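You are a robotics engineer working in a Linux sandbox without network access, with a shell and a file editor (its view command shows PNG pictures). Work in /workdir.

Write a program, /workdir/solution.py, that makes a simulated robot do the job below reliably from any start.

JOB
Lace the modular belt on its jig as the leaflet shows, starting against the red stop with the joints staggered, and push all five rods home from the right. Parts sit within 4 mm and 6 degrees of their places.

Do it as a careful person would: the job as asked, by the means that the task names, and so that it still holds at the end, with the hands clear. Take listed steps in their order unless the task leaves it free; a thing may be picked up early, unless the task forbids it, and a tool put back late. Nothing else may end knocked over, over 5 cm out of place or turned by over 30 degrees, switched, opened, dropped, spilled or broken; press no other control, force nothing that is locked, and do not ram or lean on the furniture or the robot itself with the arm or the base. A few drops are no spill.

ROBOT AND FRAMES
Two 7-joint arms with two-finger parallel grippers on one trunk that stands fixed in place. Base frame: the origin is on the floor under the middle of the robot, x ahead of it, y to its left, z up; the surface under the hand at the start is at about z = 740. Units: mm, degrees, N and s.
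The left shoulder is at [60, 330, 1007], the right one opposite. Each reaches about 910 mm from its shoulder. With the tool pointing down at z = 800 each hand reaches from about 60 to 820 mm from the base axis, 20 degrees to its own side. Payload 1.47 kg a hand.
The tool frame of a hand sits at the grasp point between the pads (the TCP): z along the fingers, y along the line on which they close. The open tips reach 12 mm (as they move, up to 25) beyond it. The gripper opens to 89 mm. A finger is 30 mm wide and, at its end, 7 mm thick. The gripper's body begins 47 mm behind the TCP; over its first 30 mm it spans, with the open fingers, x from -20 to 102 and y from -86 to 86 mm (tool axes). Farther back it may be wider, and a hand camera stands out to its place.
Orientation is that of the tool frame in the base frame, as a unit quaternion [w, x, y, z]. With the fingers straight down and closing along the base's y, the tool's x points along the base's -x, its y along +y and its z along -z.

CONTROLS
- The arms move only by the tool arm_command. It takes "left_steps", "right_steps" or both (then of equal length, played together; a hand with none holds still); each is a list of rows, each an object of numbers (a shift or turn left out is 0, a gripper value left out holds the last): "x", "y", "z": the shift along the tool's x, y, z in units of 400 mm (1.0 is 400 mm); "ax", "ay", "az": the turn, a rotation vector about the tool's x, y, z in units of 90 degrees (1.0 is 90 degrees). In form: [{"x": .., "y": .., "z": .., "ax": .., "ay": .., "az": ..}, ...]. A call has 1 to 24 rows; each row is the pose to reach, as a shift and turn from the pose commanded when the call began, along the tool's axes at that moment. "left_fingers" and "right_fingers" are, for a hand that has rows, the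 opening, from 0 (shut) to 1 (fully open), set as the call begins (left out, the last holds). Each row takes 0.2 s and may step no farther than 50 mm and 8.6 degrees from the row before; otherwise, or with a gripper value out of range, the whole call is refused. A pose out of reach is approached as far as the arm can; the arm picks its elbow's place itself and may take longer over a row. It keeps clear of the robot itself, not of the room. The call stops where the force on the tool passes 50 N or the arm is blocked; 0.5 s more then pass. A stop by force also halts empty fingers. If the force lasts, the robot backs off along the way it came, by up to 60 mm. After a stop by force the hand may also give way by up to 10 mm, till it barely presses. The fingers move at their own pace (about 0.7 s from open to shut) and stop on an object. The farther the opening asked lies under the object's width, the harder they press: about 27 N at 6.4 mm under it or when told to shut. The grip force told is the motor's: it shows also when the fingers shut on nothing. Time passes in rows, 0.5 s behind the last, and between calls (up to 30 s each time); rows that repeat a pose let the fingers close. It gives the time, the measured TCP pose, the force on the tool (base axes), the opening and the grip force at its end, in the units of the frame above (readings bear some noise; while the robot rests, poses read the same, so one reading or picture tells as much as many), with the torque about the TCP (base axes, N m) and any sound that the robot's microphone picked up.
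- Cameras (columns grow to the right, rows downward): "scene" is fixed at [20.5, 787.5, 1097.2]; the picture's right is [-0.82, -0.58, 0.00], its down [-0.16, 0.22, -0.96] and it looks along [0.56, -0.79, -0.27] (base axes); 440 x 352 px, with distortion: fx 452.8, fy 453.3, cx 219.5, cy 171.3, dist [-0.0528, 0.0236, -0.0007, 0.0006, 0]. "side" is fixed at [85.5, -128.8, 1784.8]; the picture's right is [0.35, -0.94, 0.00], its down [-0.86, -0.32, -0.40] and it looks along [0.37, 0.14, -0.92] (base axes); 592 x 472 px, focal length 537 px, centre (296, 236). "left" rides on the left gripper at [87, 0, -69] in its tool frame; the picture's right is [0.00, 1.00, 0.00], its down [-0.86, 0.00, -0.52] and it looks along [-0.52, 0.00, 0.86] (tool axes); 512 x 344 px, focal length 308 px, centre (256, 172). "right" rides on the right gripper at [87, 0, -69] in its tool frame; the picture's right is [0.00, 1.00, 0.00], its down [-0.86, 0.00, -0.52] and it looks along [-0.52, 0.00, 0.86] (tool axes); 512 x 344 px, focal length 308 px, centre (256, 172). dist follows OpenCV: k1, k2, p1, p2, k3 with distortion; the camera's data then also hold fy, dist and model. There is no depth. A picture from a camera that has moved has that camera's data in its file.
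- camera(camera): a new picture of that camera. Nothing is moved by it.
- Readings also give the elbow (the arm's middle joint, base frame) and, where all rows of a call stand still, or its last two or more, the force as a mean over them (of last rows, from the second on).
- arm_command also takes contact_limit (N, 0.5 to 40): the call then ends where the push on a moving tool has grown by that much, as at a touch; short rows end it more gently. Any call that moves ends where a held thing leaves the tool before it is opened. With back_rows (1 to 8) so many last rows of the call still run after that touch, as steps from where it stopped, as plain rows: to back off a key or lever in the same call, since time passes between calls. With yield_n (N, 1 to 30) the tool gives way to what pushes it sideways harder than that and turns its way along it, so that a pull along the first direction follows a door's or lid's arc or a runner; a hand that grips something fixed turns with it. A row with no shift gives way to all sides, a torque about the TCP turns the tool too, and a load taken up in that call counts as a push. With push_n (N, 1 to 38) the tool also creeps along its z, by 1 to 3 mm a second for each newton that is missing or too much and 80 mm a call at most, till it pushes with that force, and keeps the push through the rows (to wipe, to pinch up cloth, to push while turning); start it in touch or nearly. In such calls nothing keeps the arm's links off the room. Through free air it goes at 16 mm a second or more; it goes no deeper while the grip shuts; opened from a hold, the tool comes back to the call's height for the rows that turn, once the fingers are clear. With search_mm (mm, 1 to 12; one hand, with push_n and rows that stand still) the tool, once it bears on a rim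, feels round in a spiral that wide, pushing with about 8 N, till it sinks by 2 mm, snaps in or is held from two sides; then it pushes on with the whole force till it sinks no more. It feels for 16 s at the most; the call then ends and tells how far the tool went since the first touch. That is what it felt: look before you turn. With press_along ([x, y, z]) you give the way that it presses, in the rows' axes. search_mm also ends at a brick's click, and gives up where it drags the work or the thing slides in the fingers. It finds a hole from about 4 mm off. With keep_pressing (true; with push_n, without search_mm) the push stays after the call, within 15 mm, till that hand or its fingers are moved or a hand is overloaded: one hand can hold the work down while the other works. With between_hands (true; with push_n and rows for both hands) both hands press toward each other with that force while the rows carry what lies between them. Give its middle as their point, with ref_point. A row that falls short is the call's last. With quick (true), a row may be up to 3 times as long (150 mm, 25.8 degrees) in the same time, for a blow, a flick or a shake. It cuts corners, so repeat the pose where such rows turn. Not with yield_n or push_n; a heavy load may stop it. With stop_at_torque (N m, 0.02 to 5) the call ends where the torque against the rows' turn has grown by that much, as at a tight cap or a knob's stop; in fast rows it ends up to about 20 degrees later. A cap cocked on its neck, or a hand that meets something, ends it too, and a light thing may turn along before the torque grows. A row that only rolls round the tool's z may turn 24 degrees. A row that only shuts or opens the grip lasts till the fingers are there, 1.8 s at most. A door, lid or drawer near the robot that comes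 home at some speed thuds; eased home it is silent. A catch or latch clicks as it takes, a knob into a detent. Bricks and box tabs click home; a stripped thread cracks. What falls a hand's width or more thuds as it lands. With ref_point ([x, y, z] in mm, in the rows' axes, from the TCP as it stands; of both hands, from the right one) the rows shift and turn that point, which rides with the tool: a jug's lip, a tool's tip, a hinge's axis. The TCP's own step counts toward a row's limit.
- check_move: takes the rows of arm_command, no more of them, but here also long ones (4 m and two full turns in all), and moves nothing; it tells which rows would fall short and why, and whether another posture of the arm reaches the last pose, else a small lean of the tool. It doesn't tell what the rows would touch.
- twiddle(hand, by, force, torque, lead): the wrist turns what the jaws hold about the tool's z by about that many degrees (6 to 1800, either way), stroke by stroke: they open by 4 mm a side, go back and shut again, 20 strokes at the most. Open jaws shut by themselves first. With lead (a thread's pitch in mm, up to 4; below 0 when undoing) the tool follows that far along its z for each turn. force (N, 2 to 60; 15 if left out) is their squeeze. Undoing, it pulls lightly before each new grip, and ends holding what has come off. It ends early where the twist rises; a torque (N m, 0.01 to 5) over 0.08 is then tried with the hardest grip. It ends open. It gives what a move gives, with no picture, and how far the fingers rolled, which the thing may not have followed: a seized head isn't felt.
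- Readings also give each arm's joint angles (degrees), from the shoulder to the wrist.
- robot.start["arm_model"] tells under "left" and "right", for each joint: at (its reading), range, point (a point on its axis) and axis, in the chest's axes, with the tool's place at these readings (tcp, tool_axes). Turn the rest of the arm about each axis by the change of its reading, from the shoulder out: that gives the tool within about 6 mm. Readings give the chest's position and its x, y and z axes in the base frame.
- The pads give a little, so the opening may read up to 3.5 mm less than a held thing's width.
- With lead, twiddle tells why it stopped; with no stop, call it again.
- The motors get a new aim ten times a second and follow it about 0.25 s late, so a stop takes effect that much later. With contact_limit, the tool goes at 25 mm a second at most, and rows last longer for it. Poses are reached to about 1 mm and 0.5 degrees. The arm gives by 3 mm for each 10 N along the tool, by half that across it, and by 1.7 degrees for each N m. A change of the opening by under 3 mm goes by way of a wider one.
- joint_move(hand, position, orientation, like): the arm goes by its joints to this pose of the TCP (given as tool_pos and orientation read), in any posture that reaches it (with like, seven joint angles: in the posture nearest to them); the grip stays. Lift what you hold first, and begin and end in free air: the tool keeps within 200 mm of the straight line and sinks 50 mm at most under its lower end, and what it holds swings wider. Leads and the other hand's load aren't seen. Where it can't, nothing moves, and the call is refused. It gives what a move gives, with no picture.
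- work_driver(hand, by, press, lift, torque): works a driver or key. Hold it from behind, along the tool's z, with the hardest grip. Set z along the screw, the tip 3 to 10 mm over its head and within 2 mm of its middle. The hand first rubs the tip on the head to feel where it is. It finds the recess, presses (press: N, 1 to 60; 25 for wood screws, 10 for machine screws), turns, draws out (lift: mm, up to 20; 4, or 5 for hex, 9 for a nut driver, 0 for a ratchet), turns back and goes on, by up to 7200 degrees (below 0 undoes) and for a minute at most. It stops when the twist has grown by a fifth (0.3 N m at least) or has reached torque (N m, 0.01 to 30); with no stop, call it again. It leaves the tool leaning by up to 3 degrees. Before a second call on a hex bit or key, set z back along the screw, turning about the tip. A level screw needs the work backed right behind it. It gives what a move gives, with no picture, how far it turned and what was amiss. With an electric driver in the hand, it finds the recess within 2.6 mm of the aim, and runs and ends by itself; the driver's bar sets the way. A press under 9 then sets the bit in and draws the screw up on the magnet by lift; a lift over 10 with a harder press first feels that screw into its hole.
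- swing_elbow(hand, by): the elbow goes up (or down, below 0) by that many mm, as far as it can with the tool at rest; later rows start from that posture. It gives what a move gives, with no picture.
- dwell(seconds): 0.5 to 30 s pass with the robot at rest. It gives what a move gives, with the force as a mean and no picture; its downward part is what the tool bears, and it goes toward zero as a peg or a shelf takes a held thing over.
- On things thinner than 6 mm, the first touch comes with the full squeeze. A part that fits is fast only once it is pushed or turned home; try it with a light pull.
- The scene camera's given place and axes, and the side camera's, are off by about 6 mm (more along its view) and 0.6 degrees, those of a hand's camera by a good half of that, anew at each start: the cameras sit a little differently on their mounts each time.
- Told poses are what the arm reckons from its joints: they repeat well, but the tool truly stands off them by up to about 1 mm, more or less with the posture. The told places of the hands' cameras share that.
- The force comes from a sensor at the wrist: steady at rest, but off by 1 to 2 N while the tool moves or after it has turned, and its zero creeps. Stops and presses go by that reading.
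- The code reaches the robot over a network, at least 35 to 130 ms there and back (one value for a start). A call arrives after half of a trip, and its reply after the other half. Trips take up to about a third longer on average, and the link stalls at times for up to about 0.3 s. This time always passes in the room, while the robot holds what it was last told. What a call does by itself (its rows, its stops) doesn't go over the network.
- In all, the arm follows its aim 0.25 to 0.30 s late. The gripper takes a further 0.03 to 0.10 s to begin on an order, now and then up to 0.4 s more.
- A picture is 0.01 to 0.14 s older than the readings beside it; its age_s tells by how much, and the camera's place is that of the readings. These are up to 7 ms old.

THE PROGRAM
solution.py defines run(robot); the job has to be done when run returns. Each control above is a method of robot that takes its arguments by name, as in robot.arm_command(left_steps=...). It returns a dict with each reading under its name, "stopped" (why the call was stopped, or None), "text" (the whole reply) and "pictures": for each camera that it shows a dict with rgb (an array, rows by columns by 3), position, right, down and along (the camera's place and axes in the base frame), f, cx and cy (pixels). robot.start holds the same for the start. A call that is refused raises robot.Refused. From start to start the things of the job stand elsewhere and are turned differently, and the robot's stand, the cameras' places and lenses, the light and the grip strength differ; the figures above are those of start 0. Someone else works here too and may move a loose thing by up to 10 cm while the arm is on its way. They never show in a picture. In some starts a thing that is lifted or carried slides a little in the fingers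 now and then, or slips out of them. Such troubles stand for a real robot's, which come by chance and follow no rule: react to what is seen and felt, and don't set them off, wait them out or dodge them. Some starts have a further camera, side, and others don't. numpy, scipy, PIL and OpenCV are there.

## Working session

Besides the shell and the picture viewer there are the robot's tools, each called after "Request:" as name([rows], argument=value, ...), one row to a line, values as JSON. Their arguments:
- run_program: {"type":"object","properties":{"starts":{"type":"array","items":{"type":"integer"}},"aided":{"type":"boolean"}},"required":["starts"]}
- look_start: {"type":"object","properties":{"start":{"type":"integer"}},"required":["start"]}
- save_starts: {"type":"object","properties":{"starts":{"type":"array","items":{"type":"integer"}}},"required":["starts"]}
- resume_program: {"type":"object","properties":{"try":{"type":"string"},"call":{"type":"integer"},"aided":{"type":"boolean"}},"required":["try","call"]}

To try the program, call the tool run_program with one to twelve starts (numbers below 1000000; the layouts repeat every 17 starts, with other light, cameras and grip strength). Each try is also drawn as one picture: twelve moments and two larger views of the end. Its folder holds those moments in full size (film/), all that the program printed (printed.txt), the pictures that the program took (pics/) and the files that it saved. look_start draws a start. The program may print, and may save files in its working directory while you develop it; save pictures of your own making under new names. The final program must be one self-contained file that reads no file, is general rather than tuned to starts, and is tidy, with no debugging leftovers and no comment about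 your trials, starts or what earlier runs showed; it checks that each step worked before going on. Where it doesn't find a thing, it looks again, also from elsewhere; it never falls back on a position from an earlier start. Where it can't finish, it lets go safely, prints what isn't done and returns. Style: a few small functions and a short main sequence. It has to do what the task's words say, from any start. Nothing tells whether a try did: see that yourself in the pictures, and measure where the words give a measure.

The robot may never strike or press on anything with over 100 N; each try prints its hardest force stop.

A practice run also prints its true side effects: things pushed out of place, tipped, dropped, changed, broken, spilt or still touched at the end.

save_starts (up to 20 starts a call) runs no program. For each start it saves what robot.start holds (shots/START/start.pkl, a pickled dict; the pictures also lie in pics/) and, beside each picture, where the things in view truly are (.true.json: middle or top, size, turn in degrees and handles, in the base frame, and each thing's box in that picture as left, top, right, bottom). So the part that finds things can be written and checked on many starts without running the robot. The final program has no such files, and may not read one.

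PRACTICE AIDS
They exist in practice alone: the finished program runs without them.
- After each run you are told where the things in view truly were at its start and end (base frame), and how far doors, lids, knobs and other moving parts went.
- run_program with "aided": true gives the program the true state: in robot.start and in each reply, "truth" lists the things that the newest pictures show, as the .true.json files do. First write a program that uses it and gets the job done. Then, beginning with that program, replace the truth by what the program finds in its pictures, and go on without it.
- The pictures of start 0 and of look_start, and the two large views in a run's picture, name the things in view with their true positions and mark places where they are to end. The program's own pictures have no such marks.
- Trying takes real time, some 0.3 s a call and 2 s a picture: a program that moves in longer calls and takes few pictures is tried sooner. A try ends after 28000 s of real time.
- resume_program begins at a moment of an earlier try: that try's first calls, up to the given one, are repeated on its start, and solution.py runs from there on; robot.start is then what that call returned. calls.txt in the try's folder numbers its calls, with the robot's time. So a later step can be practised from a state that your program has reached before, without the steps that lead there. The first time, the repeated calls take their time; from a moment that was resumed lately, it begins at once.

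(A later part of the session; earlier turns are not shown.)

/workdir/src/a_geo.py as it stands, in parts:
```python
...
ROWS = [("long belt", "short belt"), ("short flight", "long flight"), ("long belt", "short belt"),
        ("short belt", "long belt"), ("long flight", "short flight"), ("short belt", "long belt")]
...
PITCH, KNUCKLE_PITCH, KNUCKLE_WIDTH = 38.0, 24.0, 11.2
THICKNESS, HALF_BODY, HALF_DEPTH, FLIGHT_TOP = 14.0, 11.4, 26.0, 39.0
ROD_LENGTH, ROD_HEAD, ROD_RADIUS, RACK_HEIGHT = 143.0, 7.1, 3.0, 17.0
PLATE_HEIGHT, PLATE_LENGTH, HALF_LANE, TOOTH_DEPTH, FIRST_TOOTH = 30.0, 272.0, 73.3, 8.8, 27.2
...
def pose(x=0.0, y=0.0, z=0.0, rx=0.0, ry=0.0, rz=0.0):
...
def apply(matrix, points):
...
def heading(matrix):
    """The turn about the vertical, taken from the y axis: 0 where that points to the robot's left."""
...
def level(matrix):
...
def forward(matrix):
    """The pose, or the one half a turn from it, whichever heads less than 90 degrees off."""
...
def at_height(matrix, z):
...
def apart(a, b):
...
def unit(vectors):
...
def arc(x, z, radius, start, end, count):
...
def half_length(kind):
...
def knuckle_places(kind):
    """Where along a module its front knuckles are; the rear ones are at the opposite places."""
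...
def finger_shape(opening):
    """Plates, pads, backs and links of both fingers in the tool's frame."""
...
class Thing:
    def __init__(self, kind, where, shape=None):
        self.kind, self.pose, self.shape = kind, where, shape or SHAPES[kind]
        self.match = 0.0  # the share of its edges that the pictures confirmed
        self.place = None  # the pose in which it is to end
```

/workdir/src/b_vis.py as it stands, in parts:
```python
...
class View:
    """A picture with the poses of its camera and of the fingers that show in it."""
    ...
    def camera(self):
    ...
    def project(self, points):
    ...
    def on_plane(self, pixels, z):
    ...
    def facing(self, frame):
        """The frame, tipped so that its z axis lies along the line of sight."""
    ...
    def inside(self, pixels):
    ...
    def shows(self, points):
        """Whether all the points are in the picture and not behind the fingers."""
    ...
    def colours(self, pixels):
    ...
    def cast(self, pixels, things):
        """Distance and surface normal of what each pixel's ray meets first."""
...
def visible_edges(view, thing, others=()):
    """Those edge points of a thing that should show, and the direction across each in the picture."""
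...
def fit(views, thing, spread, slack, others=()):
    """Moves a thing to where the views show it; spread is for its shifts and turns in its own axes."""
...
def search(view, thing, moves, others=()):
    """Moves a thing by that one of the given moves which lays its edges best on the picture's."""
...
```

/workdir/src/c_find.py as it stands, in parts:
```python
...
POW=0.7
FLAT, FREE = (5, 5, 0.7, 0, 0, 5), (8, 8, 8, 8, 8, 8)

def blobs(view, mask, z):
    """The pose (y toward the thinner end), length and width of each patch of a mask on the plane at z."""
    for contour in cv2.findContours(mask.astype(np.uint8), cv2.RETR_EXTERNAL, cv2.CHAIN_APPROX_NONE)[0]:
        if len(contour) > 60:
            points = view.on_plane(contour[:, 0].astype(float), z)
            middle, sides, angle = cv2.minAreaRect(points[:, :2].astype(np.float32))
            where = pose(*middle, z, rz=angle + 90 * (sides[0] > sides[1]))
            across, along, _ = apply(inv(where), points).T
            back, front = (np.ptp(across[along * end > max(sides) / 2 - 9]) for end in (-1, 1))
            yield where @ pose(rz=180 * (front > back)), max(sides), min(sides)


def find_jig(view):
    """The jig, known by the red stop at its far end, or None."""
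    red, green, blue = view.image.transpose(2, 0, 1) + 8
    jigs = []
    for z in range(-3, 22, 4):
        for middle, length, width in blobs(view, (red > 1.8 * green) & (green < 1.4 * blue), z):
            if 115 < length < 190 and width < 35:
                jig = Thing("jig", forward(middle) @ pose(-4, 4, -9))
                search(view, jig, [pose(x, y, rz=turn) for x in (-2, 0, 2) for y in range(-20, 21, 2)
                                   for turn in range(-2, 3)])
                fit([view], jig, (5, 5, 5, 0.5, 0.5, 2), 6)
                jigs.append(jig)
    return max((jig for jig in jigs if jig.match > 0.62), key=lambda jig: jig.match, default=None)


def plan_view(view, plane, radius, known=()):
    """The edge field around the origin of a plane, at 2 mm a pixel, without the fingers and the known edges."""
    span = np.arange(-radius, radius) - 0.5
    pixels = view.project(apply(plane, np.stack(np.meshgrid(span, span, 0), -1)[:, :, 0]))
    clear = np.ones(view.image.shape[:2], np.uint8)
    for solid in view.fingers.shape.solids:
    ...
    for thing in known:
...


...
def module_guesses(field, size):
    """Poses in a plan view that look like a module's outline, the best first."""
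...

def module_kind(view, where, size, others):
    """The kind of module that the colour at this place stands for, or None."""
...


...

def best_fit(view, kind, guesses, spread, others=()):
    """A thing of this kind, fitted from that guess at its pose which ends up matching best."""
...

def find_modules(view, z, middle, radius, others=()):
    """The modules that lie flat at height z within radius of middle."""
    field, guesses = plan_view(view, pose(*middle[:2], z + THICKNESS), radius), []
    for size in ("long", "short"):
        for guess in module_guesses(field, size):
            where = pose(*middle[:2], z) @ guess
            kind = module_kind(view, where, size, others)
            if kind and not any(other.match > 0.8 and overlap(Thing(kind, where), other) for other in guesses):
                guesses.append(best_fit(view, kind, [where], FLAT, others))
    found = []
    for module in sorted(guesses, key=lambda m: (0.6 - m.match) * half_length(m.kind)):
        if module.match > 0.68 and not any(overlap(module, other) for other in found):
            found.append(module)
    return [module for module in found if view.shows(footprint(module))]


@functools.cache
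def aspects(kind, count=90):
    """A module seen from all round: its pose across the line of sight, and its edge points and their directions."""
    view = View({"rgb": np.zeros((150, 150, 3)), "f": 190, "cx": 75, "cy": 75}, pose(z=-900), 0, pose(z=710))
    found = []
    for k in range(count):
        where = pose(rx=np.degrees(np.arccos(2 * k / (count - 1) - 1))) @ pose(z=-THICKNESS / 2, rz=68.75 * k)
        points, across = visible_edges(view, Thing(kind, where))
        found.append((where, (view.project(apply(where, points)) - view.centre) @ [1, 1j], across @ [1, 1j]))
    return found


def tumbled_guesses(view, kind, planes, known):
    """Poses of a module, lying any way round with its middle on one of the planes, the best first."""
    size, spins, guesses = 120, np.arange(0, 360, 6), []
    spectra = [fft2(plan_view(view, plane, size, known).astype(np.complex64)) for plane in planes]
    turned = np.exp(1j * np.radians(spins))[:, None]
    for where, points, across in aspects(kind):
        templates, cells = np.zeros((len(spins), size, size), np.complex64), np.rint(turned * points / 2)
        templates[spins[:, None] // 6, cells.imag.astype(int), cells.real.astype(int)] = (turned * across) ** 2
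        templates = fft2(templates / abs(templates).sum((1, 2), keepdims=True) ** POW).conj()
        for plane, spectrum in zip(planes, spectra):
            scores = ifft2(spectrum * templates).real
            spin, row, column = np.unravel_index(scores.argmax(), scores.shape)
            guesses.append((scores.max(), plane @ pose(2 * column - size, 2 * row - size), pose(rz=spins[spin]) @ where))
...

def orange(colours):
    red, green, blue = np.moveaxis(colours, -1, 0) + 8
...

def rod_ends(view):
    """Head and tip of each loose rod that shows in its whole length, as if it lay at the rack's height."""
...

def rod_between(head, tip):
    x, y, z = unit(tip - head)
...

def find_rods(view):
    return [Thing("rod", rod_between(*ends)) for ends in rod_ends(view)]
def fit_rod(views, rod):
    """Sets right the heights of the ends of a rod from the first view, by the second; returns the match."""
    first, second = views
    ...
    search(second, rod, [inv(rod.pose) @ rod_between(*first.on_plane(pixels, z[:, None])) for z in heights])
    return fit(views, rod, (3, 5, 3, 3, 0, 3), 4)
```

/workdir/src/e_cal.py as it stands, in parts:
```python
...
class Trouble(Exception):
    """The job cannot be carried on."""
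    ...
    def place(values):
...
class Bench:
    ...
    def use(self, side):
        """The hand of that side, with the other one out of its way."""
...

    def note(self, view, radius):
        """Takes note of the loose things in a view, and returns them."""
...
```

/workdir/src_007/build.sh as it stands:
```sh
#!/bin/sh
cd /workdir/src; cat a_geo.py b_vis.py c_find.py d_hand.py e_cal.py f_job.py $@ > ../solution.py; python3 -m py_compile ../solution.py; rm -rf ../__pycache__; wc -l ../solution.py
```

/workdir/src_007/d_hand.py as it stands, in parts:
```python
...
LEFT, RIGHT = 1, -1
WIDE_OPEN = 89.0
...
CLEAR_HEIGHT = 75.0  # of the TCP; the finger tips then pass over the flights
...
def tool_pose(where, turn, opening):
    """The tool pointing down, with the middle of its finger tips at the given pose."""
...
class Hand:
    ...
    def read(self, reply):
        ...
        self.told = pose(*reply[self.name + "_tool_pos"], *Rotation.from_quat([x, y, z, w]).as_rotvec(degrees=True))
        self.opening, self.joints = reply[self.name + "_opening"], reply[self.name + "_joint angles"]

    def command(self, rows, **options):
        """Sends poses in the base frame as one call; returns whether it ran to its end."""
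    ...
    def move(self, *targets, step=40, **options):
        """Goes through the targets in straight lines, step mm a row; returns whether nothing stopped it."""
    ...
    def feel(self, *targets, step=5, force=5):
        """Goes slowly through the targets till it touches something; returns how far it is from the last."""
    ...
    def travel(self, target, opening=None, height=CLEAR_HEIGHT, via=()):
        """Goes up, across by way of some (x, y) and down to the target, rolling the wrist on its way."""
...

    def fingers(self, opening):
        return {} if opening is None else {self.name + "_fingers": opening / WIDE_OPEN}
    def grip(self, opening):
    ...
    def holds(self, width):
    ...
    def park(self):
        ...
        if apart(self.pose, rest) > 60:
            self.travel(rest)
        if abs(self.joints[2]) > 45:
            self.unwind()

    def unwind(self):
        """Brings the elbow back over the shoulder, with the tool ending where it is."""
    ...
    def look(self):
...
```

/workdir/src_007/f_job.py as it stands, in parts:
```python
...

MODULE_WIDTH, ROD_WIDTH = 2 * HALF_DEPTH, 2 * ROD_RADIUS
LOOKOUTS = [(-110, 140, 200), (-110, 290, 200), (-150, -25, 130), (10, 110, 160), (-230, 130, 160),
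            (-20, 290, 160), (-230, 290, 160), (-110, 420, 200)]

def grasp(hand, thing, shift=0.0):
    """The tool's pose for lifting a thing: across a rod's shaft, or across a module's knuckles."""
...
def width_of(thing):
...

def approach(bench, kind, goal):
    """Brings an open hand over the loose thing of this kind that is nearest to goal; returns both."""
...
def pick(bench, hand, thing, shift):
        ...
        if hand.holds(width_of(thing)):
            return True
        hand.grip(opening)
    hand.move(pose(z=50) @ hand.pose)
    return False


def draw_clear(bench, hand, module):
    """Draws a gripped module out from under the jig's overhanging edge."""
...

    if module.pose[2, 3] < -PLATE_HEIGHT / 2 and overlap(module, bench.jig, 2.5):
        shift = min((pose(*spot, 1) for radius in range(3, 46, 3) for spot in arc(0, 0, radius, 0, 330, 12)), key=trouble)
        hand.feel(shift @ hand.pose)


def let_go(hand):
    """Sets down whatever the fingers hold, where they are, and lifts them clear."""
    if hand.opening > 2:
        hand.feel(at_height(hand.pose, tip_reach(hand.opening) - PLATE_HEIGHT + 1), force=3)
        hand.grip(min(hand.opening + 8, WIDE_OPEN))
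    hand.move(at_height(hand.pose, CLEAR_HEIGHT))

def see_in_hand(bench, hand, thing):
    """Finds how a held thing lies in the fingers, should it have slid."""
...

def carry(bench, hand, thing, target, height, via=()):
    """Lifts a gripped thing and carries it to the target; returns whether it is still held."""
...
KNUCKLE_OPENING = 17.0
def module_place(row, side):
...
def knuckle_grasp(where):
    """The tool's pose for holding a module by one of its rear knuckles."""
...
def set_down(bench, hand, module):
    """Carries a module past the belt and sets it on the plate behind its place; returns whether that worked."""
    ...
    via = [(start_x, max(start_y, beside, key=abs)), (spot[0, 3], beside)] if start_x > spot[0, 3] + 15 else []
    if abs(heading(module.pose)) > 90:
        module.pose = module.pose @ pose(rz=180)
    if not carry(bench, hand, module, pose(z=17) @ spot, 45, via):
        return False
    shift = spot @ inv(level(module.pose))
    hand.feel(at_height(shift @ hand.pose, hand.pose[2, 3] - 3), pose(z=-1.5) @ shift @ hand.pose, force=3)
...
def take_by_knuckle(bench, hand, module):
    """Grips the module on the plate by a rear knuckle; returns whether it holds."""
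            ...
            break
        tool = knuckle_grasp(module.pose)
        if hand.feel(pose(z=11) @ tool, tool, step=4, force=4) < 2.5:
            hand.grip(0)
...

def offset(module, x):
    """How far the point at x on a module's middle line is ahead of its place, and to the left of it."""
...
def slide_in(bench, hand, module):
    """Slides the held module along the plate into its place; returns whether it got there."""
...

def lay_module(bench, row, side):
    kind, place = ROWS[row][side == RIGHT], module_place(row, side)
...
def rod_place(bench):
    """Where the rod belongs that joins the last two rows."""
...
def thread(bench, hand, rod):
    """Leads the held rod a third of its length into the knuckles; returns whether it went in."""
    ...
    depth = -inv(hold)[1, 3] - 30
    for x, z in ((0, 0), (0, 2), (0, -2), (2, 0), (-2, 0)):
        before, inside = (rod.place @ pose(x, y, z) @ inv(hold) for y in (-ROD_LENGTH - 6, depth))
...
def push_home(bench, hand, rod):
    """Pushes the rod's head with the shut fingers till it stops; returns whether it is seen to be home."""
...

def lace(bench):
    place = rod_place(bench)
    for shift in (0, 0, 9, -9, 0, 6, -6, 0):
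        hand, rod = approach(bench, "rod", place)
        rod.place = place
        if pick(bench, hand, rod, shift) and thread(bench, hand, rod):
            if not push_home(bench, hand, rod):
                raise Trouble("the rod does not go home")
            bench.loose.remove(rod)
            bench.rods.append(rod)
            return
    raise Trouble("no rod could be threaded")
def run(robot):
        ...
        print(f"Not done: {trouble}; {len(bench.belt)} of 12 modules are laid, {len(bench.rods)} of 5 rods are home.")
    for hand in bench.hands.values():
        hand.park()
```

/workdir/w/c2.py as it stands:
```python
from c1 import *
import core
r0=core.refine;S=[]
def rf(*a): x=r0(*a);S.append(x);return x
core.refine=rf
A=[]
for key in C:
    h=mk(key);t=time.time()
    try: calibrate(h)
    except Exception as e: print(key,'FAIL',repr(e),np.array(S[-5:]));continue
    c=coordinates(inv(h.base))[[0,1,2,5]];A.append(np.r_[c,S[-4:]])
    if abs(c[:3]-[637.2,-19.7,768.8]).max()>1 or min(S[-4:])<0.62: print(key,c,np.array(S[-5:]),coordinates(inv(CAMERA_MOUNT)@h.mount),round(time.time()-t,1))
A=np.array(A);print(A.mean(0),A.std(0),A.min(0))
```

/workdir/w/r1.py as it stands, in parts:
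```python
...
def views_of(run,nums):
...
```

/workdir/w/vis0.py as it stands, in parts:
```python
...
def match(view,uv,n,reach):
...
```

```bash
cd /workdir/src && python3 - <<'E'
def cut(s,a,b,new):
    i=s.index(a);j=s.index(b,i) if b else len(s)
    return s[:i]+new+s[j:]
s=open('a_geo.py').read()
s=s.replace('''        self.place = None  # the pose in which it is to end
''','''        self.place = None  # the pose in which it is to end

    @property
    def points(self):
        return apply(self.pose, self.shape.points)

    @property
    def middle(self):
        return footprint(self).mean(0)


def footprint(thing, margin=0.0):
    """The corners of a box around a thing, at its mean height."""
    low, high = thing.shape.points.min(0) - margin, thing.shape.points.max(0) + margin
    corners = (low[0], low[1]), (high[0], low[1]), (high[0], high[1]), (low[0], high[1])
    return apply(thing.pose, [(x, y, (low[2] + high[2]) / 2) for x, y in corners])


def overlap(a, b, margin=-10):
    outlines = [footprint(thing, 0 if thing.kind == "rod" else margin)[:, :2].astype(np.float32) for thing in (a, b)]
    return cv2.intersectConvexConvex(*outlines)[0] > 0


def clearance(points, things):
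    """About how far the points keep from the things."""
    return min((apply(inv(thing.pose), points) @ normals.T - offsets).max(1).min()
               for thing in things for normals, offsets in thing.shape.planes)
''')
open('a_geo.py','w').write(s)

s=open('c_find.py').read()
s=s.replace('POW=0.7\n','').replace('abs(templates).sum((1, 2), keepdims=True) ** POW','norm(templates, axis=(1, 2), keepdims=True)')
s=cut(s,'def module_kind','def best_fit','''def core(module):
    """Points within a module's body."""
    half = half_length(module.kind) - 5
    return apply(module.pose, [(x, y, THICKNESS - 4) for x in (-8, 8) for y in np.linspace(-half, half, 8)])


def colour_share(view, module, others):
    """How much of a module shows in the colour of its kind."""
    pixels, distances = view.project(core(module)), norm(core(module) - view.camera[:3, 3], axis=1)
    pixels = pixels[view.inside(pixels) & (view.cast(pixels, [view.fingers, *others])[0] > distances)]
    if len(pixels) < 8:
        return 0
    red, green, blue = view.colours(pixels[None])[0].T + 5
    is_blue, is_bright = blue > 1.8 * red, green > 0.68 * np.percentile(view.image[..., 1], 80)
    is_plain = ~is_blue & (red < 1.4 * blue)
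    return np.mean(is_blue if module.kind == "long belt" else is_plain & (is_bright == ("flight" in module.kind)))


''')
s=cut(s,'def best_fit','def orange','''def find_modules(view, z, middle, radius, others=()):
    """The modules that lie flat at height z within radius of middle."""
    field, guesses = plan_view(view, pose(*middle[:2], z + THICKNESS), radius), []
    for size in ("long", "short"):
        for guess, (kind, least) in itertools.product(module_guesses(field, size), ((" flight", 0.6), (" belt", 0.8))):
            module = Thing(size + kind, pose(*middle[:2], z) @ guess)
            taken = any(other.match > 0.8 and overlap(module, other) for other in guesses)
            if not taken and colour_share(view, module, others) > least:
                fit([view], module, FLAT, 3, others)
                guesses.append(module)
    found = []
    for module in sorted(guesses, key=lambda m: (0.6 - m.match) * half_length(m.kind)):
        if module.match > 0.68 and not any(overlap(module, other) for other in found):
            found.append(module)
    return [module for module in found if view.shows(footprint(module))]


@functools.cache
def aspects(kind, count=90):
    """A module seen from all round: its pose across the line of sight, its edge points and their directions."""
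    view = View({"rgb": np.zeros((150, 150, 3)), "f": 190, "cx": 75, "cy": 75}, pose(z=-900), 0, pose(z=710))
    found = []
    for k in range(count):
        where = pose(rx=np.degrees(np.arccos(2 * k / (count - 1) - 1))) @ pose(z=-THICKNESS / 2, rz=68.75 * k)
        points, across = visible_edges(view, Thing(kind, where))
        found.append((where, (view.project(apply(where, points)) - view.centre) @ [1, 1j], across @ [1, 1j]))
    return found


def tumbled_guesses(view, kind, planes, known, size=120):
    """Poses of a module that lies any way round with its middle on one of the planes, the best first."""
    spectra = [fft2(plan_view(view, plane, size, known).astype(np.complex64)) for plane in planes]
    spins, guesses = np.arange(60)[:, None], []
    turned = np.exp(1j * np.radians(6 * spins))
    for where, points, across in aspects(kind):
        templates, cells = np.zeros((len(spins), size, size), np.complex64), np.rint(turned * points / 2)
        templates[spins, cells.imag.astype(int), cells.real.astype(int)] = (turned * across) ** 2
        templates = fft2(templates / norm(templates, axis=(1, 2), keepdims=True)).conj()
        for plane, spectrum in zip(planes, spectra):
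            scores = ifft2(spectrum * templates).real
            spin, row, column = np.unravel_index(scores.argmax(), scores.shape)
            spot = view.facing(plane @ pose(2 * column - size, 2 * row - size))
            guesses.append((scores.max(), spot @ pose(rz=6 * spin) @ where))
    return [where for _, where in sorted(guesses, key=lambda guess: -guess[0])[:30]]


def find_tumbled(view, kind, point, known):
    """A list with the module of this kind, if any, that lies any way round near the point, among known things."""
    gaze = view.facing(pose(*point - view.camera[:3, 3]) @ view.camera)
    found = []
    for guess in tumbled_guesses(view, kind, [gaze @ pose(z=z) for z in range(-50, 51, 20)], known):
        module = Thing(kind, guess)
        fit([view], module, FREE, 5)
        if fit([view], module, FREE, 3, known) > 0.78 and colour_share(view, module, known) > 0.4:
            if -PLATE_HEIGHT - 6 < module.points[:, 2].min() < FLIGHT_TOP and clearance(core(module), known) > 0:
                found.append(module)
    return sorted(found, key=lambda module: -module.match)[:1]


''')
open('c_find.py','w').write(s)

s=open('e_cal.py').read()
s=cut(s,'    def note(',None,'''    def note(self, view, kind, point, radius):
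        """Takes note of the loose things that a view shows around a point; returns the new ones of this kind."""
        found = find_rods(view)
        found += [module for module in find_modules(view, -PLATE_HEIGHT, point, radius, [self.jig])
                  if not overlap(module, self.jig, -16)]
        if abs(point[1]) < HALF_LANE + 30:
            found += [module for module in find_modules(view, 0, (-PLATE_LENGTH / 2, 0), 170, [self.jig])
                      if overlap(module, self.jig) and not any(overlap(module, laid) for laid in self.belt)]

        def is_new(thing):
            return thing.kind == kind and not any(old.kind == kind and overlap(old, thing) for old in self.loose)

        sure = [thing for thing in found if thing.match > (0.88 if "belt" in thing.kind else 0.8)]
        if kind != "rod" and not any(is_new(thing) and norm(thing.middle - point) < radius - 70 for thing in sure):
            for module in find_tumbled(view, kind, point, self.built + sure):
                found = [module] + [thing for thing in found if thing in sure or not overlap(thing, module)]
        new = sorted(filter(is_new, found), key=lambda thing: norm(thing.middle - point))
        self.loose = found + [old for old in self.loose if not any(overlap(old, thing) for thing in found)]
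        return new
''')
open('e_cal.py','w').write(s)

s=open('d_hand.py').read()
s=s.replace('''            self.travel(rest)
        if abs(self.joints[2]) > 45:
            self.unwind()
''','''            self.travel(rest)
            if abs(self.joints[2]) > 45:
                self.unwind()
''')
s=s.replace('''reply[self.name + "_joint angles"]
''','''reply[self.name + "_joint angles"]
        self.loaded = reply[self.name + "_grip_force"] > 5 and self.opening > 2
''')
open('d_hand.py','w').write(s)

s=open('f_job.py').read()
s=cut(s,'def approach','def draw_clear','''def hover(hand, thing):
    """Brings the open hand to where its camera shows a thing well, and returns that view."""
    if thing.kind == "rod":
        hand.travel(pose(z=80) @ grasp(hand, thing) @ pose(15, -55), ROD_WIDTH + 10)
    else:
        above = forward(pose(*thing.middle[:2], HOVER_HEIGHT, rz=heading(thing.pose)))
        hand.travel(tool_pose(above, 90 * hand.side, WIDE_OPEN), WIDE_OPEN)
    return hand.look()


def approach(bench, kind, near):
    """Brings an open hand over the loose thing of this kind that is nearest to a point; returns both."""
    lookouts = itertools.product(LOOKOUTS, (RIGHT, LEFT) if kind == "rod" else (LEFT, RIGHT))
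    for _ in range(4 * len(LOOKOUTS)):
        known = [thing for thing in bench.loose if thing.kind == kind]
        if known:
            thing = min(known, key=lambda thing: norm(thing.middle - near))
            bench.loose.remove(thing)
            hand = bench.use(RIGHT if kind == "rod" or thing.middle[1] < -HALF_LANE else LEFT)
            for seen in bench.note(hover(hand, thing), kind, thing.middle, 130):
                if apart(seen.pose, thing.pose) < 20:
                    return hand, seen
        else:
            for (x, y, z), side in itertools.islice(lookouts, 1):
                hand = bench.use(side)
                hand.travel(tool_pose(pose(x, y * side, z), 90 * side, WIDE_OPEN), WIDE_OPEN)
                view = hand.look()
                bench.note(view, kind, view.on_plane(view.centre[None], -PLATE_HEIGHT)[0], 280)
    raise Trouble(f"no {kind} is to be seen")


def take(hand, tool, width, lead, play):
    """Feels its way to the tool's pose and shuts the fingers; draws back again unless they hold that width."""
    before, opening = hand.pose, hand.opening
    if hand.feel(tool @ pose(z=-lead), tool, step=4, force=4) < play:
        hand.grip(0)
        if hand.holds(width):
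            return True
        hand.grip(opening)
    hand.move(hand.pose @ pose(z=-lead), before)
    return False


def surroundings(bench, thing):
    return [other for other in bench.loose + bench.belt if 0 < apart(other.pose, thing.pose) < 170] + [bench.jig]


def pick(bench, hand, thing, shift):
    """Grips a thing near that far from its middle, where the fingers have room; returns whether it holds."""
    opening, around = width_of(thing) + 10, surroundings(bench, thing)
    points = finger_shape(opening).points[::2]

    def merit(option):
        return min(clearance(apply(grasp(hand, thing, option), points), around), 4) - 0.05 * abs(option - shift)

    shift = max(range(-12, 13, 3), key=merit)
    if hand.descend(grasp(hand, thing, shift) @ pose(z=-32), opening):
        views = [hand.view, hand.look()]
        seen = fit_rod(views, thing) if thing.kind == "rod" else fit_module(views, thing, around)
        return seen and take(hand, grasp(hand, thing, shift), width_of(thing), 23, 4)
    return False


''')
s=s.replace('''        shift = min((pose(*spot, 1) for radius in range(3, 46, 3) for spot in arc(0, 0, radius, 0, 330, 12)), key=trouble)
        hand.feel(shift @ hand.pose)
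''','''        shifts = [pose(*spot, 1) for radius in range(3, 46, 3) for spot in arc(0, 0, radius, 0, 330, 12)]
        hand.feel(min(shifts, key=trouble) @ hand.pose)
''').replace('if module.pose[2, 3] < -PLATE_HEIGHT / 2 and overlap(module, bench.jig, 2.5):','if core(module)[:, 2].max() < -8 and overlap(module, bench.jig, 2.5):')
s=s.replace('    if hand.opening > 2:\n','    if hand.loaded:\n').replace('''        hand.grip(min(hand.opening + 8, WIDE_OPEN))
    hand.move(at_height(hand.pose, CLEAR_HEIGHT))''','''        hand.grip(min(hand.opening + 8, WIDE_OPEN))''').replace(', where they are, and lifts them clear.',', where they are.')
s=cut(s,'def carry','# -----','''def seek_fallen(bench, hand, thing, way):
    """Looks for a thing that has left the fingers: along the way they were to take, then around it."""
    spots = [spot for a, b in zip(way, way[1:]) for spot in np.linspace(a, b, 12)]
    spots.sort(key=lambda spot: norm(spot - thing.middle[:2]))
    spots += [np.minimum(spot, (40, np.inf)) for spot in arc(*spots[0], 95, 0, 300, 6)]
    bench.loose.remove(thing)
    while spots:
        x, y = spots[0]
        guess = Thing(thing.kind, pose(*(x, y, 0) - thing.middle) @ thing.pose)
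        for seen in bench.note(hover(hand, guess), thing.kind, guess.middle, 130):
            thing.pose = seen.pose
            return
        spots = [spot for spot in spots if norm(spot - (x, y)) > 50]


def carry(bench, hand, thing, target, height, via=()):
    """Lifts a gripped thing and carries it to the target; returns whether it is still held."""
    hold, width = inv(hand.pose) @ thing.pose, hand.opening
    way = [thing.middle[:2], *via, Thing(thing.kind, target).middle[:2]]
    if thing.kind != "rod":
        draw_clear(bench, hand, thing)
    held = hand.move(at_height(hand.pose, max(height, hand.pose[2, 3] + 20)), step=20) and hand.holds(width)
    held = held and hand.travel(target @ inv(hold), height=hand.pose[2, 3], via=via) and hand.holds(width)
    thing.pose = hand.pose @ hold
    if not held:
        hand.grip(0)
        let_go(hand)
        seek_fallen(bench, hand, thing, way)
    return held


# ---------------------------------------------------------------- modules that lie awkwardly

def lies_upright(module):
    return abs(module.pose[2, 0]) < 0.2 and module.pose[2, 2] > 0.8


def ways_to_tip(frame, kind, has_room):
    """Tool poses and widths for gripping a module, each with the attitude from which it then falls upright.

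    One on its back takes a leaning hand; where there is no room for that, it is only moved.
    """
    roll = (np.degrees(np.arctan2(-frame[2, 0], frame[2, 2])) + 10) % 360 - 10
    if frame[2, 1] > 0.7:
        end = frame @ pose(0, half_length(kind) - 14, THICKNESS / 2, rx=-90)
        yield tool_pose(end, 90, MODULE_WIDTH), MODULE_WIDTH, pose(rx=45)
    elif frame[2, 1] > -0.7 and roll < 190:
        angle = roll - 55 if roll > 100 and has_room else roll
        attitude = pose(rz=90) @ pose(ry=roll) if roll > 100 and not has_room else pose(rz=-90) @ pose(ry=0.64 * angle)
        for y in knuckle_places(kind):
            knuckle = frame @ pose(-PITCH / 2, -y, THICKNESS / 2, ry=-angle)
            yield tool_pose(knuckle @ pose(10 if angle > 140 else -10, 0, -1.7), 0, KNUCKLE_WIDTH), KNUCKLE_WIDTH, attitude


def tip_onto_plate(bench, hand, module):
    """Takes a module that is tumbled or hemmed in by a knuckle, and tips it onto the free end of the plate."""
    stage = np.array([max(module.place[0, 3] - 70, 62 - PLATE_LENGTH) - half_length(module.kind), -35, 0])
    around, first = surroundings(bench, module), hand.view
    hand.move(hand.pose @ pose(10, 50 * hand.side))
    if not fit_module([first, hand.look()], module, around):
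        return
    ways = [(frame, *way) for frame in (module.pose, module.pose @ pose(rz=180))
            for way in ways_to_tip(frame, module.kind, norm(module.middle - stage) < 40 and 70 < heading(frame) < 110)]

    def merit(way):
        _, tool, width, _ = way
        room = clearance(apply(tool, finger_shape(width + 6).points[::4]), around)
        return min(room, 3) + 0.2 * tool[2, 3] - 0.05 * norm(tool[:3, 3] - stage) - 50 * abs(tool[2, 2])

    module.pose, tool, width, attitude = max(ways, key=merit)
    tipped = Thing(module.kind, attitude)
    target = pose(*stage[:2] - tipped.middle[:2], 30 - tipped.points[:, 2].min()) @ attitude
    if hand.descend(tool @ pose(z=-25), width + 6) and take(hand, tool, width, 12, 3):
        if carry(bench, hand, module, target, 120 + 50 * (width == MODULE_WIDTH)):
            hand.feel(pose(z=-33) @ hand.pose, force=3)
            hand.grip(width + 5)
            hand.move(hand.pose @ pose(z=-45), step=5)
            module.pose = pose(*stage, rz=heading(attitude))


''')
s=s.replace('''MODULE_WIDTH, ROD_WIDTH = 2 * HALF_DEPTH, 2 * ROD_RADIUS
''','''MODULE_WIDTH, ROD_WIDTH = 2 * HALF_DEPTH, 2 * ROD_RADIUS
HOVER_HEIGHT = 95.0
''')
s=s.replace('''    if abs(heading(module.pose)) > 90:
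        module.pose = module.pose @ pose(rz=180)
    if not carry(bench, hand, module, pose(z=17) @ spot, 45, via):
        return False
''','''    module.pose = forward(module.pose)
    if not carry(bench, hand, module, pose(z=17) @ spot, 45, via):
        return False
    see_in_hand(bench, hand, module)
''')
s=cut(s,'        tool = knuckle_grasp(module.pose)\n','def offset','''        if take(hand, knuckle_grasp(module.pose), KNUCKLE_WIDTH, 11, 2.5):
            return True
    return False


''')
s=s.replace('''            return True
        way = run_up''','''            return True
        if not hand.holds(KNUCKLE_WIDTH):
            break
        way = run_up''')
s=cut(s,'def lay_module','# -----','''def seat(bench, hand, module):
    """Moves a module from the plate behind its place into that place; returns whether it got there."""
    for _ in range(3):
        if not take_by_knuckle(bench, hand, module):
            return False
        seated = slide_in(bench, hand, module)
        hand.grip(KNUCKLE_OPENING - 1)
        hand.move(pose(z=12) @ hand.pose, at_height(hand.pose, CLEAR_HEIGHT), step=20)
        if seated:
            return True
    raise Trouble(f"the {module.kind} does not go into its place")


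def attempts(bench, kind, place):
    """Time and again a hand over a loose thing of this kind, that thing, and how often it was tried where it lies."""
    near, tried = apply(place, (-MODULE_WIDTH, 0, 0)) if kind != "rod" else place[:3, 3], []
    for _ in range(12):
        hand, thing = approach(bench, kind, near)
        thing.place = place
        tried.append(footprint(thing).mean(0) + 30 * thing.pose[:3, 2])
        yield hand, thing, sum(norm(spot - tried[-1]) < 10 for spot in tried[:-1])
        near = thing.middle
    raise Trouble(f"the {kind} could not be brought to its place")


def lay_module(bench, row, side):
    for hand, module, failures in attempts(bench, ROWS[row][side == RIGHT], module_place(row, side)):
        if failures % 2 or not lies_upright(module):
            tip_onto_plate(bench, hand, module)
        elif pick(bench, hand, module, SHIFTS[failures % 3]) and set_down(bench, hand, module):
            if seat(bench, hand, module):
                bench.loose.remove(module)
                bench.belt.append(module)
                return


''')
s=s.replace('HOVER_HEIGHT = 95.0\n','HOVER_HEIGHT, SHIFTS = 95.0, (0, 9, -9)\n')
s=s.replace('''        return False
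    hold = inv(hand.pose) @ rod.pose
''','''        return False
    see_in_hand(bench, hand, rod)
    hold = inv(hand.pose) @ rod.pose
''').replace('((0, 0), (0, 2), (0, -2), (2, 0), (-2, 0))','((0, 0.6), (0, 2.5), (0, -1.5), (2, 0.6), (-2, 0.6))')
s=cut(s,'def lace','def run','''def lace(bench):
    for hand, rod, failures in attempts(bench, "rod", rod_place(bench)):
        if pick(bench, hand, rod, SHIFTS[failures % 3]) and thread(bench, hand, rod):
            if not push_home(bench, hand, rod):
                raise Trouble("the rod does not go home")
            bench.loose.remove(rod)
            bench.rods.append(rod)
            return


''')
s=s.replace('''    for hand in bench.hands.values():
        hand.park()''','''    for hand in bench.hands.values():
        let_go(hand)
        hand.park()''')
open('f_job.py','w').write(s)

s=open('d_hand.py').read()
s=s.replace('''    def fingers(self''','''    def descend(self, target, opening):
        """Goes across and feels its way down to the target; returns whether it got there."""
        self.travel(at_height(target, self.pose[2, 3]), opening)
        return self.feel(target) < 4

    def fingers(self''')
open('d_hand.py','w').write(s)

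s=open('c_find.py').read()
s=s.replace('''def orange(''','''def fit_module(views, module, others):
    """Fits a module to views from two places; returns whether they confirm it."""
    fit(views, module, FREE, 3, others)
    if module.pose[2, 2] > np.cos(np.radians(3)):
        module.pose = level(module.pose)
        fit(views, module, FLAT, 2, others)
    return module.match > 0.66


def orange(''')
s=s.replace('by the second; returns the match.','by the second; returns whether both agree.').replace('return fit(views, rod, (3, 5, 3, 3, 0, 3), 4)','return fit(views, rod, (3, 5, 3, 3, 0, 3), 4) > 0.55')
open('c_find.py','w').write(s)
E
./build.sh; awk 'length>120{print FILENAME": "FNR": "length}' ?_*.py; cd ../w; python3 r1.py
```

```text
1184 ../solution.py
f_job.py: 170: 123
```

View /workdir/w/m.png

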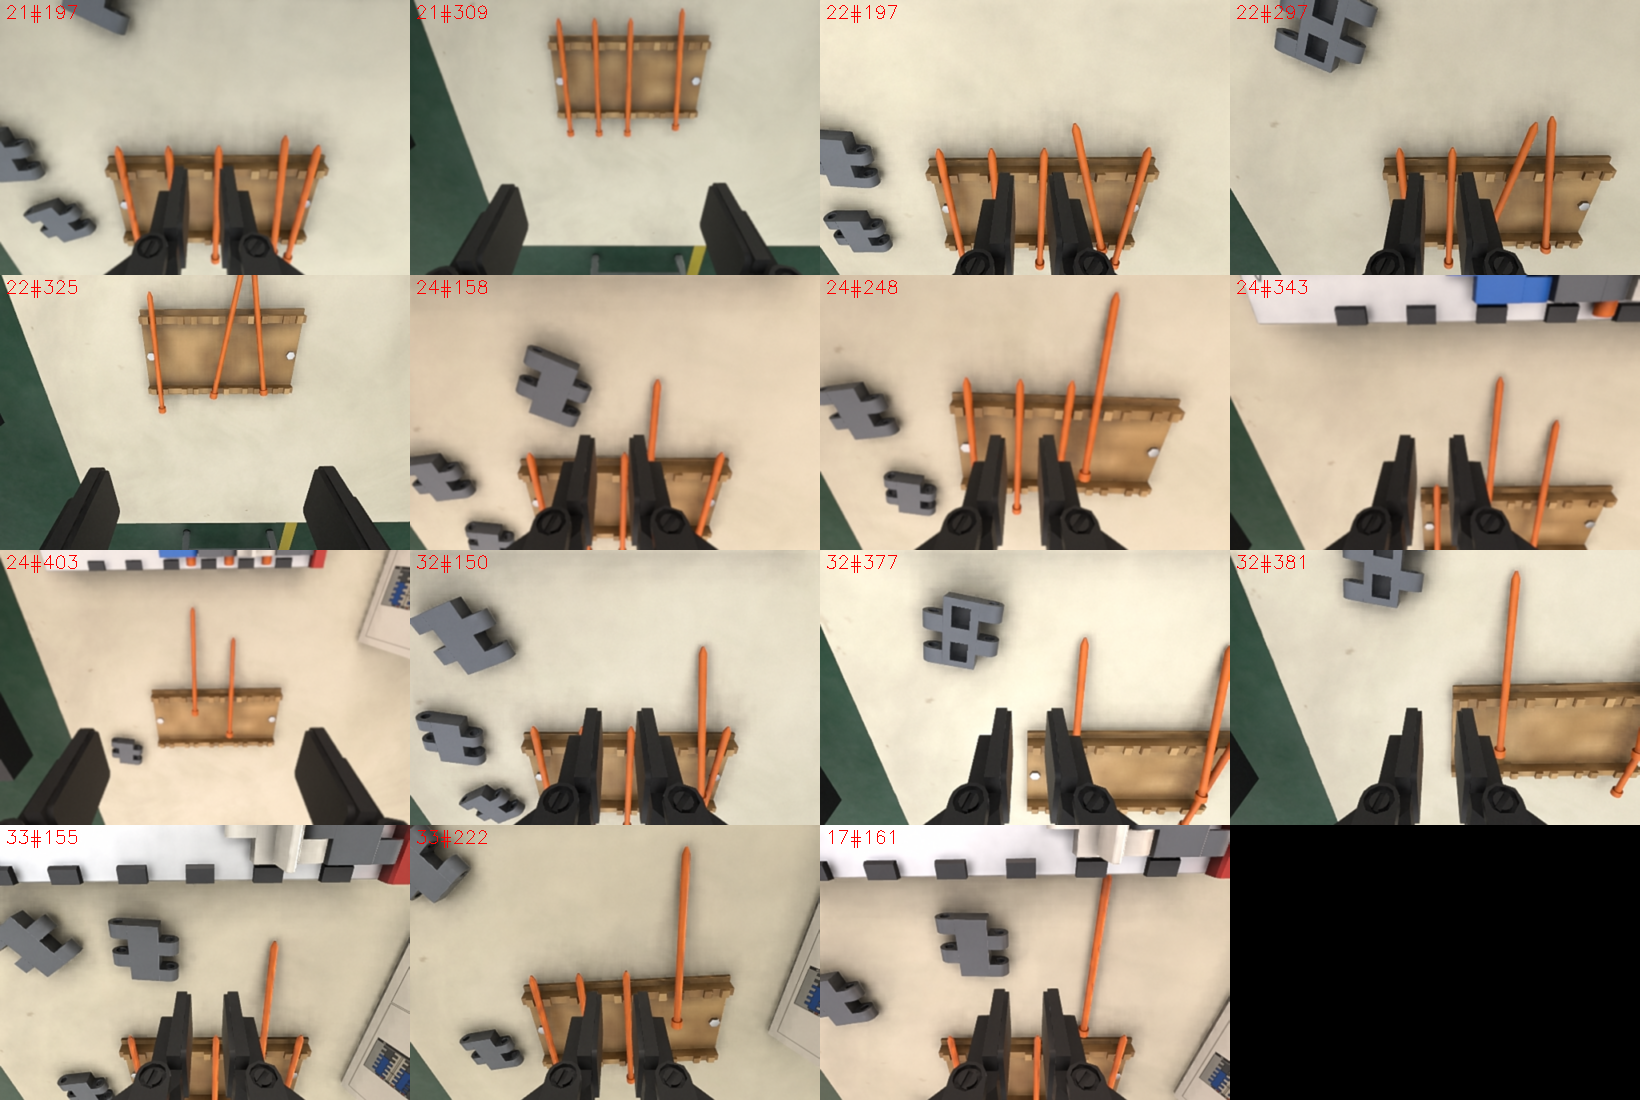

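```bash
cd /workdir/src && python3 - <<'E'
def cut(s,a,b,new):
    i=s.index(a);j=s.index(b,i) if b else len(s)
    return s[:i]+new+s[j:]
s=open('c_find.py').read()
open('../w/oldrod.py','w').write(s[s.index('def blobs'):s.index('def find_jig')]+s[s.index('def rod_ends'):s.index('def rod_between')].replace('def rod_ends','def old_ends'))
s=cut(s,'def blobs','def plan_view','''def find_jig(view):
    """The jig, known by the red stop at its far end, or None."""
    red, green, blue = view.image.transpose(2, 0, 1) + 8
    jigs = []
    for patch, z in itertools.product(patches((red > 1.8 * green) & (green < 1.4 * blue)), range(-3, 22, 4)):
        middle, sides, angle = cv2.minAreaRect(view.on_plane(patch, z)[:, :2].astype(np.float32))
        if 115 < max(sides) < 190 and min(sides) < 35:
            jig = Thing("jig", forward(pose(*middle, z, rz=angle + 90 * (sides[0] > sides[1]))) @ pose(-4, 4, -9))
            search(view, jig, [pose(x, y, rz=turn) for x in (-2, 0, 2) for y in range(-20, 21, 2)
                               for turn in range(-2, 3)])
            fit([view], jig, (5, 5, 5, 0.5, 0.5, 2), 6)
            jigs.append(jig)
    return max((jig for jig in jigs if jig.match > 0.62), key=lambda jig: jig.match, default=None)


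''').replace('def find_jig','''def patches(mask):
    """The pixels of each larger patch of a mask."""
    labels = cv2.connectedComponents(mask.astype(np.uint8))[1]
    sizes = np.bincount(labels.ravel())
    return [np.argwhere(labels == label)[:, ::-1] for label in range(1, len(sizes)) if sizes[label] > 200]


def find_jig''')
s=cut(s,'def rod_ends','def find_rods','''def strips(points):
    """The frames (y along them) of the narrow strips that hold most of some points on a level plane."""
    for _ in range(3):
        if len(points) > 150:
            turns = np.radians(np.arange(180))
            offsets = np.c_[np.cos(turns), np.sin(turns)] @ points[:, :2].T
            offsets = (offsets - offsets.min()).astype(int)
            counts = np.array([np.convolve(np.bincount(row, minlength=offsets.max() + 9), np.hanning(9), "same")
                               for row in offsets])
            turn, offset = np.unravel_index(counts.argmax(), counts.shape)
            within = abs(offsets[turn] - offset) <= 5
            dx, dy, x, y = cv2.fitLine(points[within, :2].astype(np.float32), cv2.DIST_L2, 0, 0.01, 0.01).ravel()
            yield forward(pose(x, y, points[0, 2], rz=np.degrees(np.arctan2(-dx, dy))))
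            points = points[~within]


def rod_ends(view):
    """Head and tip of each loose rod that shows in its whole length, as if it lay at the rack's height."""
    red = view.image[..., 0]
    for patch in patches(orange(view.image) & (red > 0.6 * np.percentile(red, 80))):
        points = view.on_plane(patch, RACK_HEIGHT - PLATE_HEIGHT)
        for axis in strips(points):
            across, along, _ = apply(inv(axis), points).T
            inner, near = abs(across) < 2, abs(across) < 7
            if inner.sum() > 0.3 * (abs(across) < 14).sum() and 115 < np.ptp(along[inner]) < 210:
                spans = along[inner].min(), along[inner].max()
                parts = [across[near & (abs(along - spot) < 8)] for spot in (*spans, np.mean(spans))]
                back, front, shaft = (min(part.max(initial=0), -part.min(initial=0)) for part in parts)
                ends = apply(axis, [(0, span, 0) for span in spans])
                if view.shows(ends + unit(ends - ends[::-1]) * 2):
                    yield ends[::-1] if front > max(back, shaft) + 0.7 else ends


def rod_between(head, tip):
    x, y, z = unit(tip - head)
    return pose(*tip, rz=np.degrees(np.arctan2(-x, y))) @ pose(rx=np.degrees(np.arcsin(z))) @ pose(y=-ROD_LENGTH)


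''')
open('c_find.py','w').write(s)
E
cd ../w && cat > r2.py <<'E'
from r1 import *
exec(open('oldrod.py').read())
import sys
from multiprocessing import Pool
def one(d):
    L=open(d+'/trace.txt').read()
    if L.count('CAL')<2: return ''
    nums=[int(n) for n in re.findall(r'#(\d+) approach camera',L)]
    V=views_of(d.split('/')[-1],nums);out=[];same=0;dev=0;T=0
    for v in V:
        t=time.time();A,B=list(old_ends(v)),list(rod_ends(v));T=max(T,time.time()-t)
        for a in A:
            e=min([abs(a-b).max() for b in B],default=99)
            if e<3: same+=1;dev=max(dev,e)
            else: out.append(f'{v.name} lost {a[:,:2].round().ravel()}')
        for b in B:
            if min([abs(a-b).max() for a in A],default=99)>=3: out.append(f'{v.name} new {b[:,:2].round().ravel()}')
    return f'{d[-11:]} same {same} dev {dev:.1f} t {T:.1f} n={len(out)} '+'; '.join(out[:3])
for r in Pool(2).imap(one,sorted(glob.glob('/workdir/runs/00[78]*'))): print(r)
E
python3 r2.py; python3 c2.py | tail -4
```

```text
/007_start1 same 17 dev 1.9 t 0.4 n=13 t1#118 lost [ -13. -229.  -13. -377.]; t1#118 lost [-132. -229. -132. -378.]; t1#118 lost [-172. -228. -172. -378.]
007_start10 same 16 dev 2.2 t 0.1 n=6 10#111 lost [-133. -229. -132. -379.]; 10#111 new [-132. -379. -133. -229.]; 10#113 new [ -93. -378.  -92. -226.]
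007_start11 same 15 dev 2.2 t 0.4 n=2 11#113 lost [-132. -230. -132. -379.]; 11#113 new [-132. -379. -132. -230.]
007_start13 same 20 dev 1.8 t 0.1 n=2 13#191 lost [-131. -226. -132. -379.]; 13#191 new [-133. -379. -132. -226.]
007_start14 same 21 dev 2.5 t 0.4 n=6 14#118 lost [ -91. -225.  -92. -379.]; 14#118 new [ -93. -379.  -92. -225.]; 14#194 lost [-131. -225. -133. -379.]
/007_start3 same 12 dev 1.5 t 0.1 n=0 
/007_start4 same 13 dev 2.1 t 0.1 n=15 t4#115 lost [ -13. -230.  -13. -377.]; t4#115 lost [ -52. -230.  -52. -377.]; t4#115 lost [-132. -230. -134. -377.]
/007_start5 same 16 dev 2.1 t 0.2 n=8 t5#114 lost [ -91. -228.  -93. -377.]; t5#114 lost [-133. -228. -132. -377.]; t5#114 lost [-172. -228. -173. -377.]
/007_start6 same 16 dev 2.1 t 0.2 n=12 t6#117 lost [ -91. -229.  -92. -377.]; t6#117 lost [-132. -229. -131. -377.]; t6#117 lost [-172. -229. -172. -377.]
/007_start7 same 15 dev 2.9 t 0.2 n=3 t7#112 lost [ -92. -229.  -92. -377.]; t7#112 new [ -92. -377.  -92. -229.]; t7#195 lost [-131. -381. -133. -226.]
/007_start8 same 15 dev 2.3 t 0.3 n=2 t8#127 lost [ -93. -230.  -93. -378.]; t8#127 new [ -93. -378.  -93. -230.]
/007_start9 same 14 dev 2.5 t 0.2 n=3 t9#112 lost [-130. -230. -131. -379.]; t9#112 new [-131. -379. -131. -230.]; t9#114 new [ -92. -380.  -90. -227.]
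008_start17 same 9 dev 2.0 t 0.1 n=0 
008_start18 same 0 dev 0.0 t 0.0 n=0 
008_start19 same 8 dev 1.1 t 0.3 n=2 19#196 lost [ -91. -225.  -92. -378.]; 19#196 new [ -92. -378.  -91. -225.]
008_start20 same 24 dev 1.3 t 0.3 n=4 20#310 lost [-131. -226. -132. -380.]; 20#310 new [-133. -380. -131. -226.]; 20#375 lost [-133. -228. -131. -378.]
008_start21 same 23 dev 1.6 t 0.2 n=22 21#178 lost [-132. -231. -132. -377.]; 21#178 lost [-171. -230. -173. -377.]; 21#178 lost [ -12. -230.  -12. -376.]
008_start22 same 26 dev 1.6 t 0.1 n=4 22#185 lost [ -92. -226.  -93. -380.]; 22#185 new [ -93. -380.  -92. -226.]; 22#285 lost [-132. -226. -133. -380.]
008_start24 same 17 dev 2.9 t 0.3 n=12 24#144 lost [-172. -229. -172. -378.]; 24#144 new [-172. -378. -172. -229.]; 24#212 lost [ -70. -338.  -77. -162.]
008_start26 same 0 dev 0.0 t 0.0 n=0 
008_start27 same 0 dev 0.0 t 0.0 n=0 
008_start29 same 20 dev 1.3 t 0.1 n=22 29#82 lost [ -14. -230.  -13. -379.]; 29#82 lost [ -93. -229.  -92. -377.]; 29#82 lost [-133. -230. -133. -378.]
008_start32 same 23 dev 2.7 t 0.2 n=14 32#138 lost [ -91. -227.  -92. -379.]; 32#138 new [ -92. -379.  -91. -227.]; 32#152 new [ -11. -379.  -13. -226.]
008_start33 same 26 dev 2.2 t 0.3 n=7 33#141 lost [ -92. -229.  -93. -378.]; 33#141 new [ -93. -378.  -92. -229.]; 33#220 lost [ -48. -282.  -41. -162.]
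('008_start19', 'right') [635.22 -19.34 767.43   0.13] [0.86 0.92 0.95 0.7  0.95] [-0.9   0.21  0.35  0.37  0.03  0.13] 1.4
('008_start20', 'right') [636.74 -20.57 767.77  -0.06] [0.86 0.88 0.86 0.81 0.9 ] [-1.33  0.89  2.39 -0.12  0.35 -0.18] 1.4
('008_start21', 'left') [636.64 -21.16 768.22  -0.1 ] [0.8  0.81 0.88 0.72 0.97] [-0.33  4.53 -0.68  0.07 -0.05 -0.62] 1.3
[637.16 -19.68 768.73   0.02   0.87   0.91   0.73   0.92] [0.47 0.52 0.42 0.09 0.04 0.05 0.04 0.03] [635.22 -21.16 767.43  -0.22   0.78   0.78   0.66   0.83]
```

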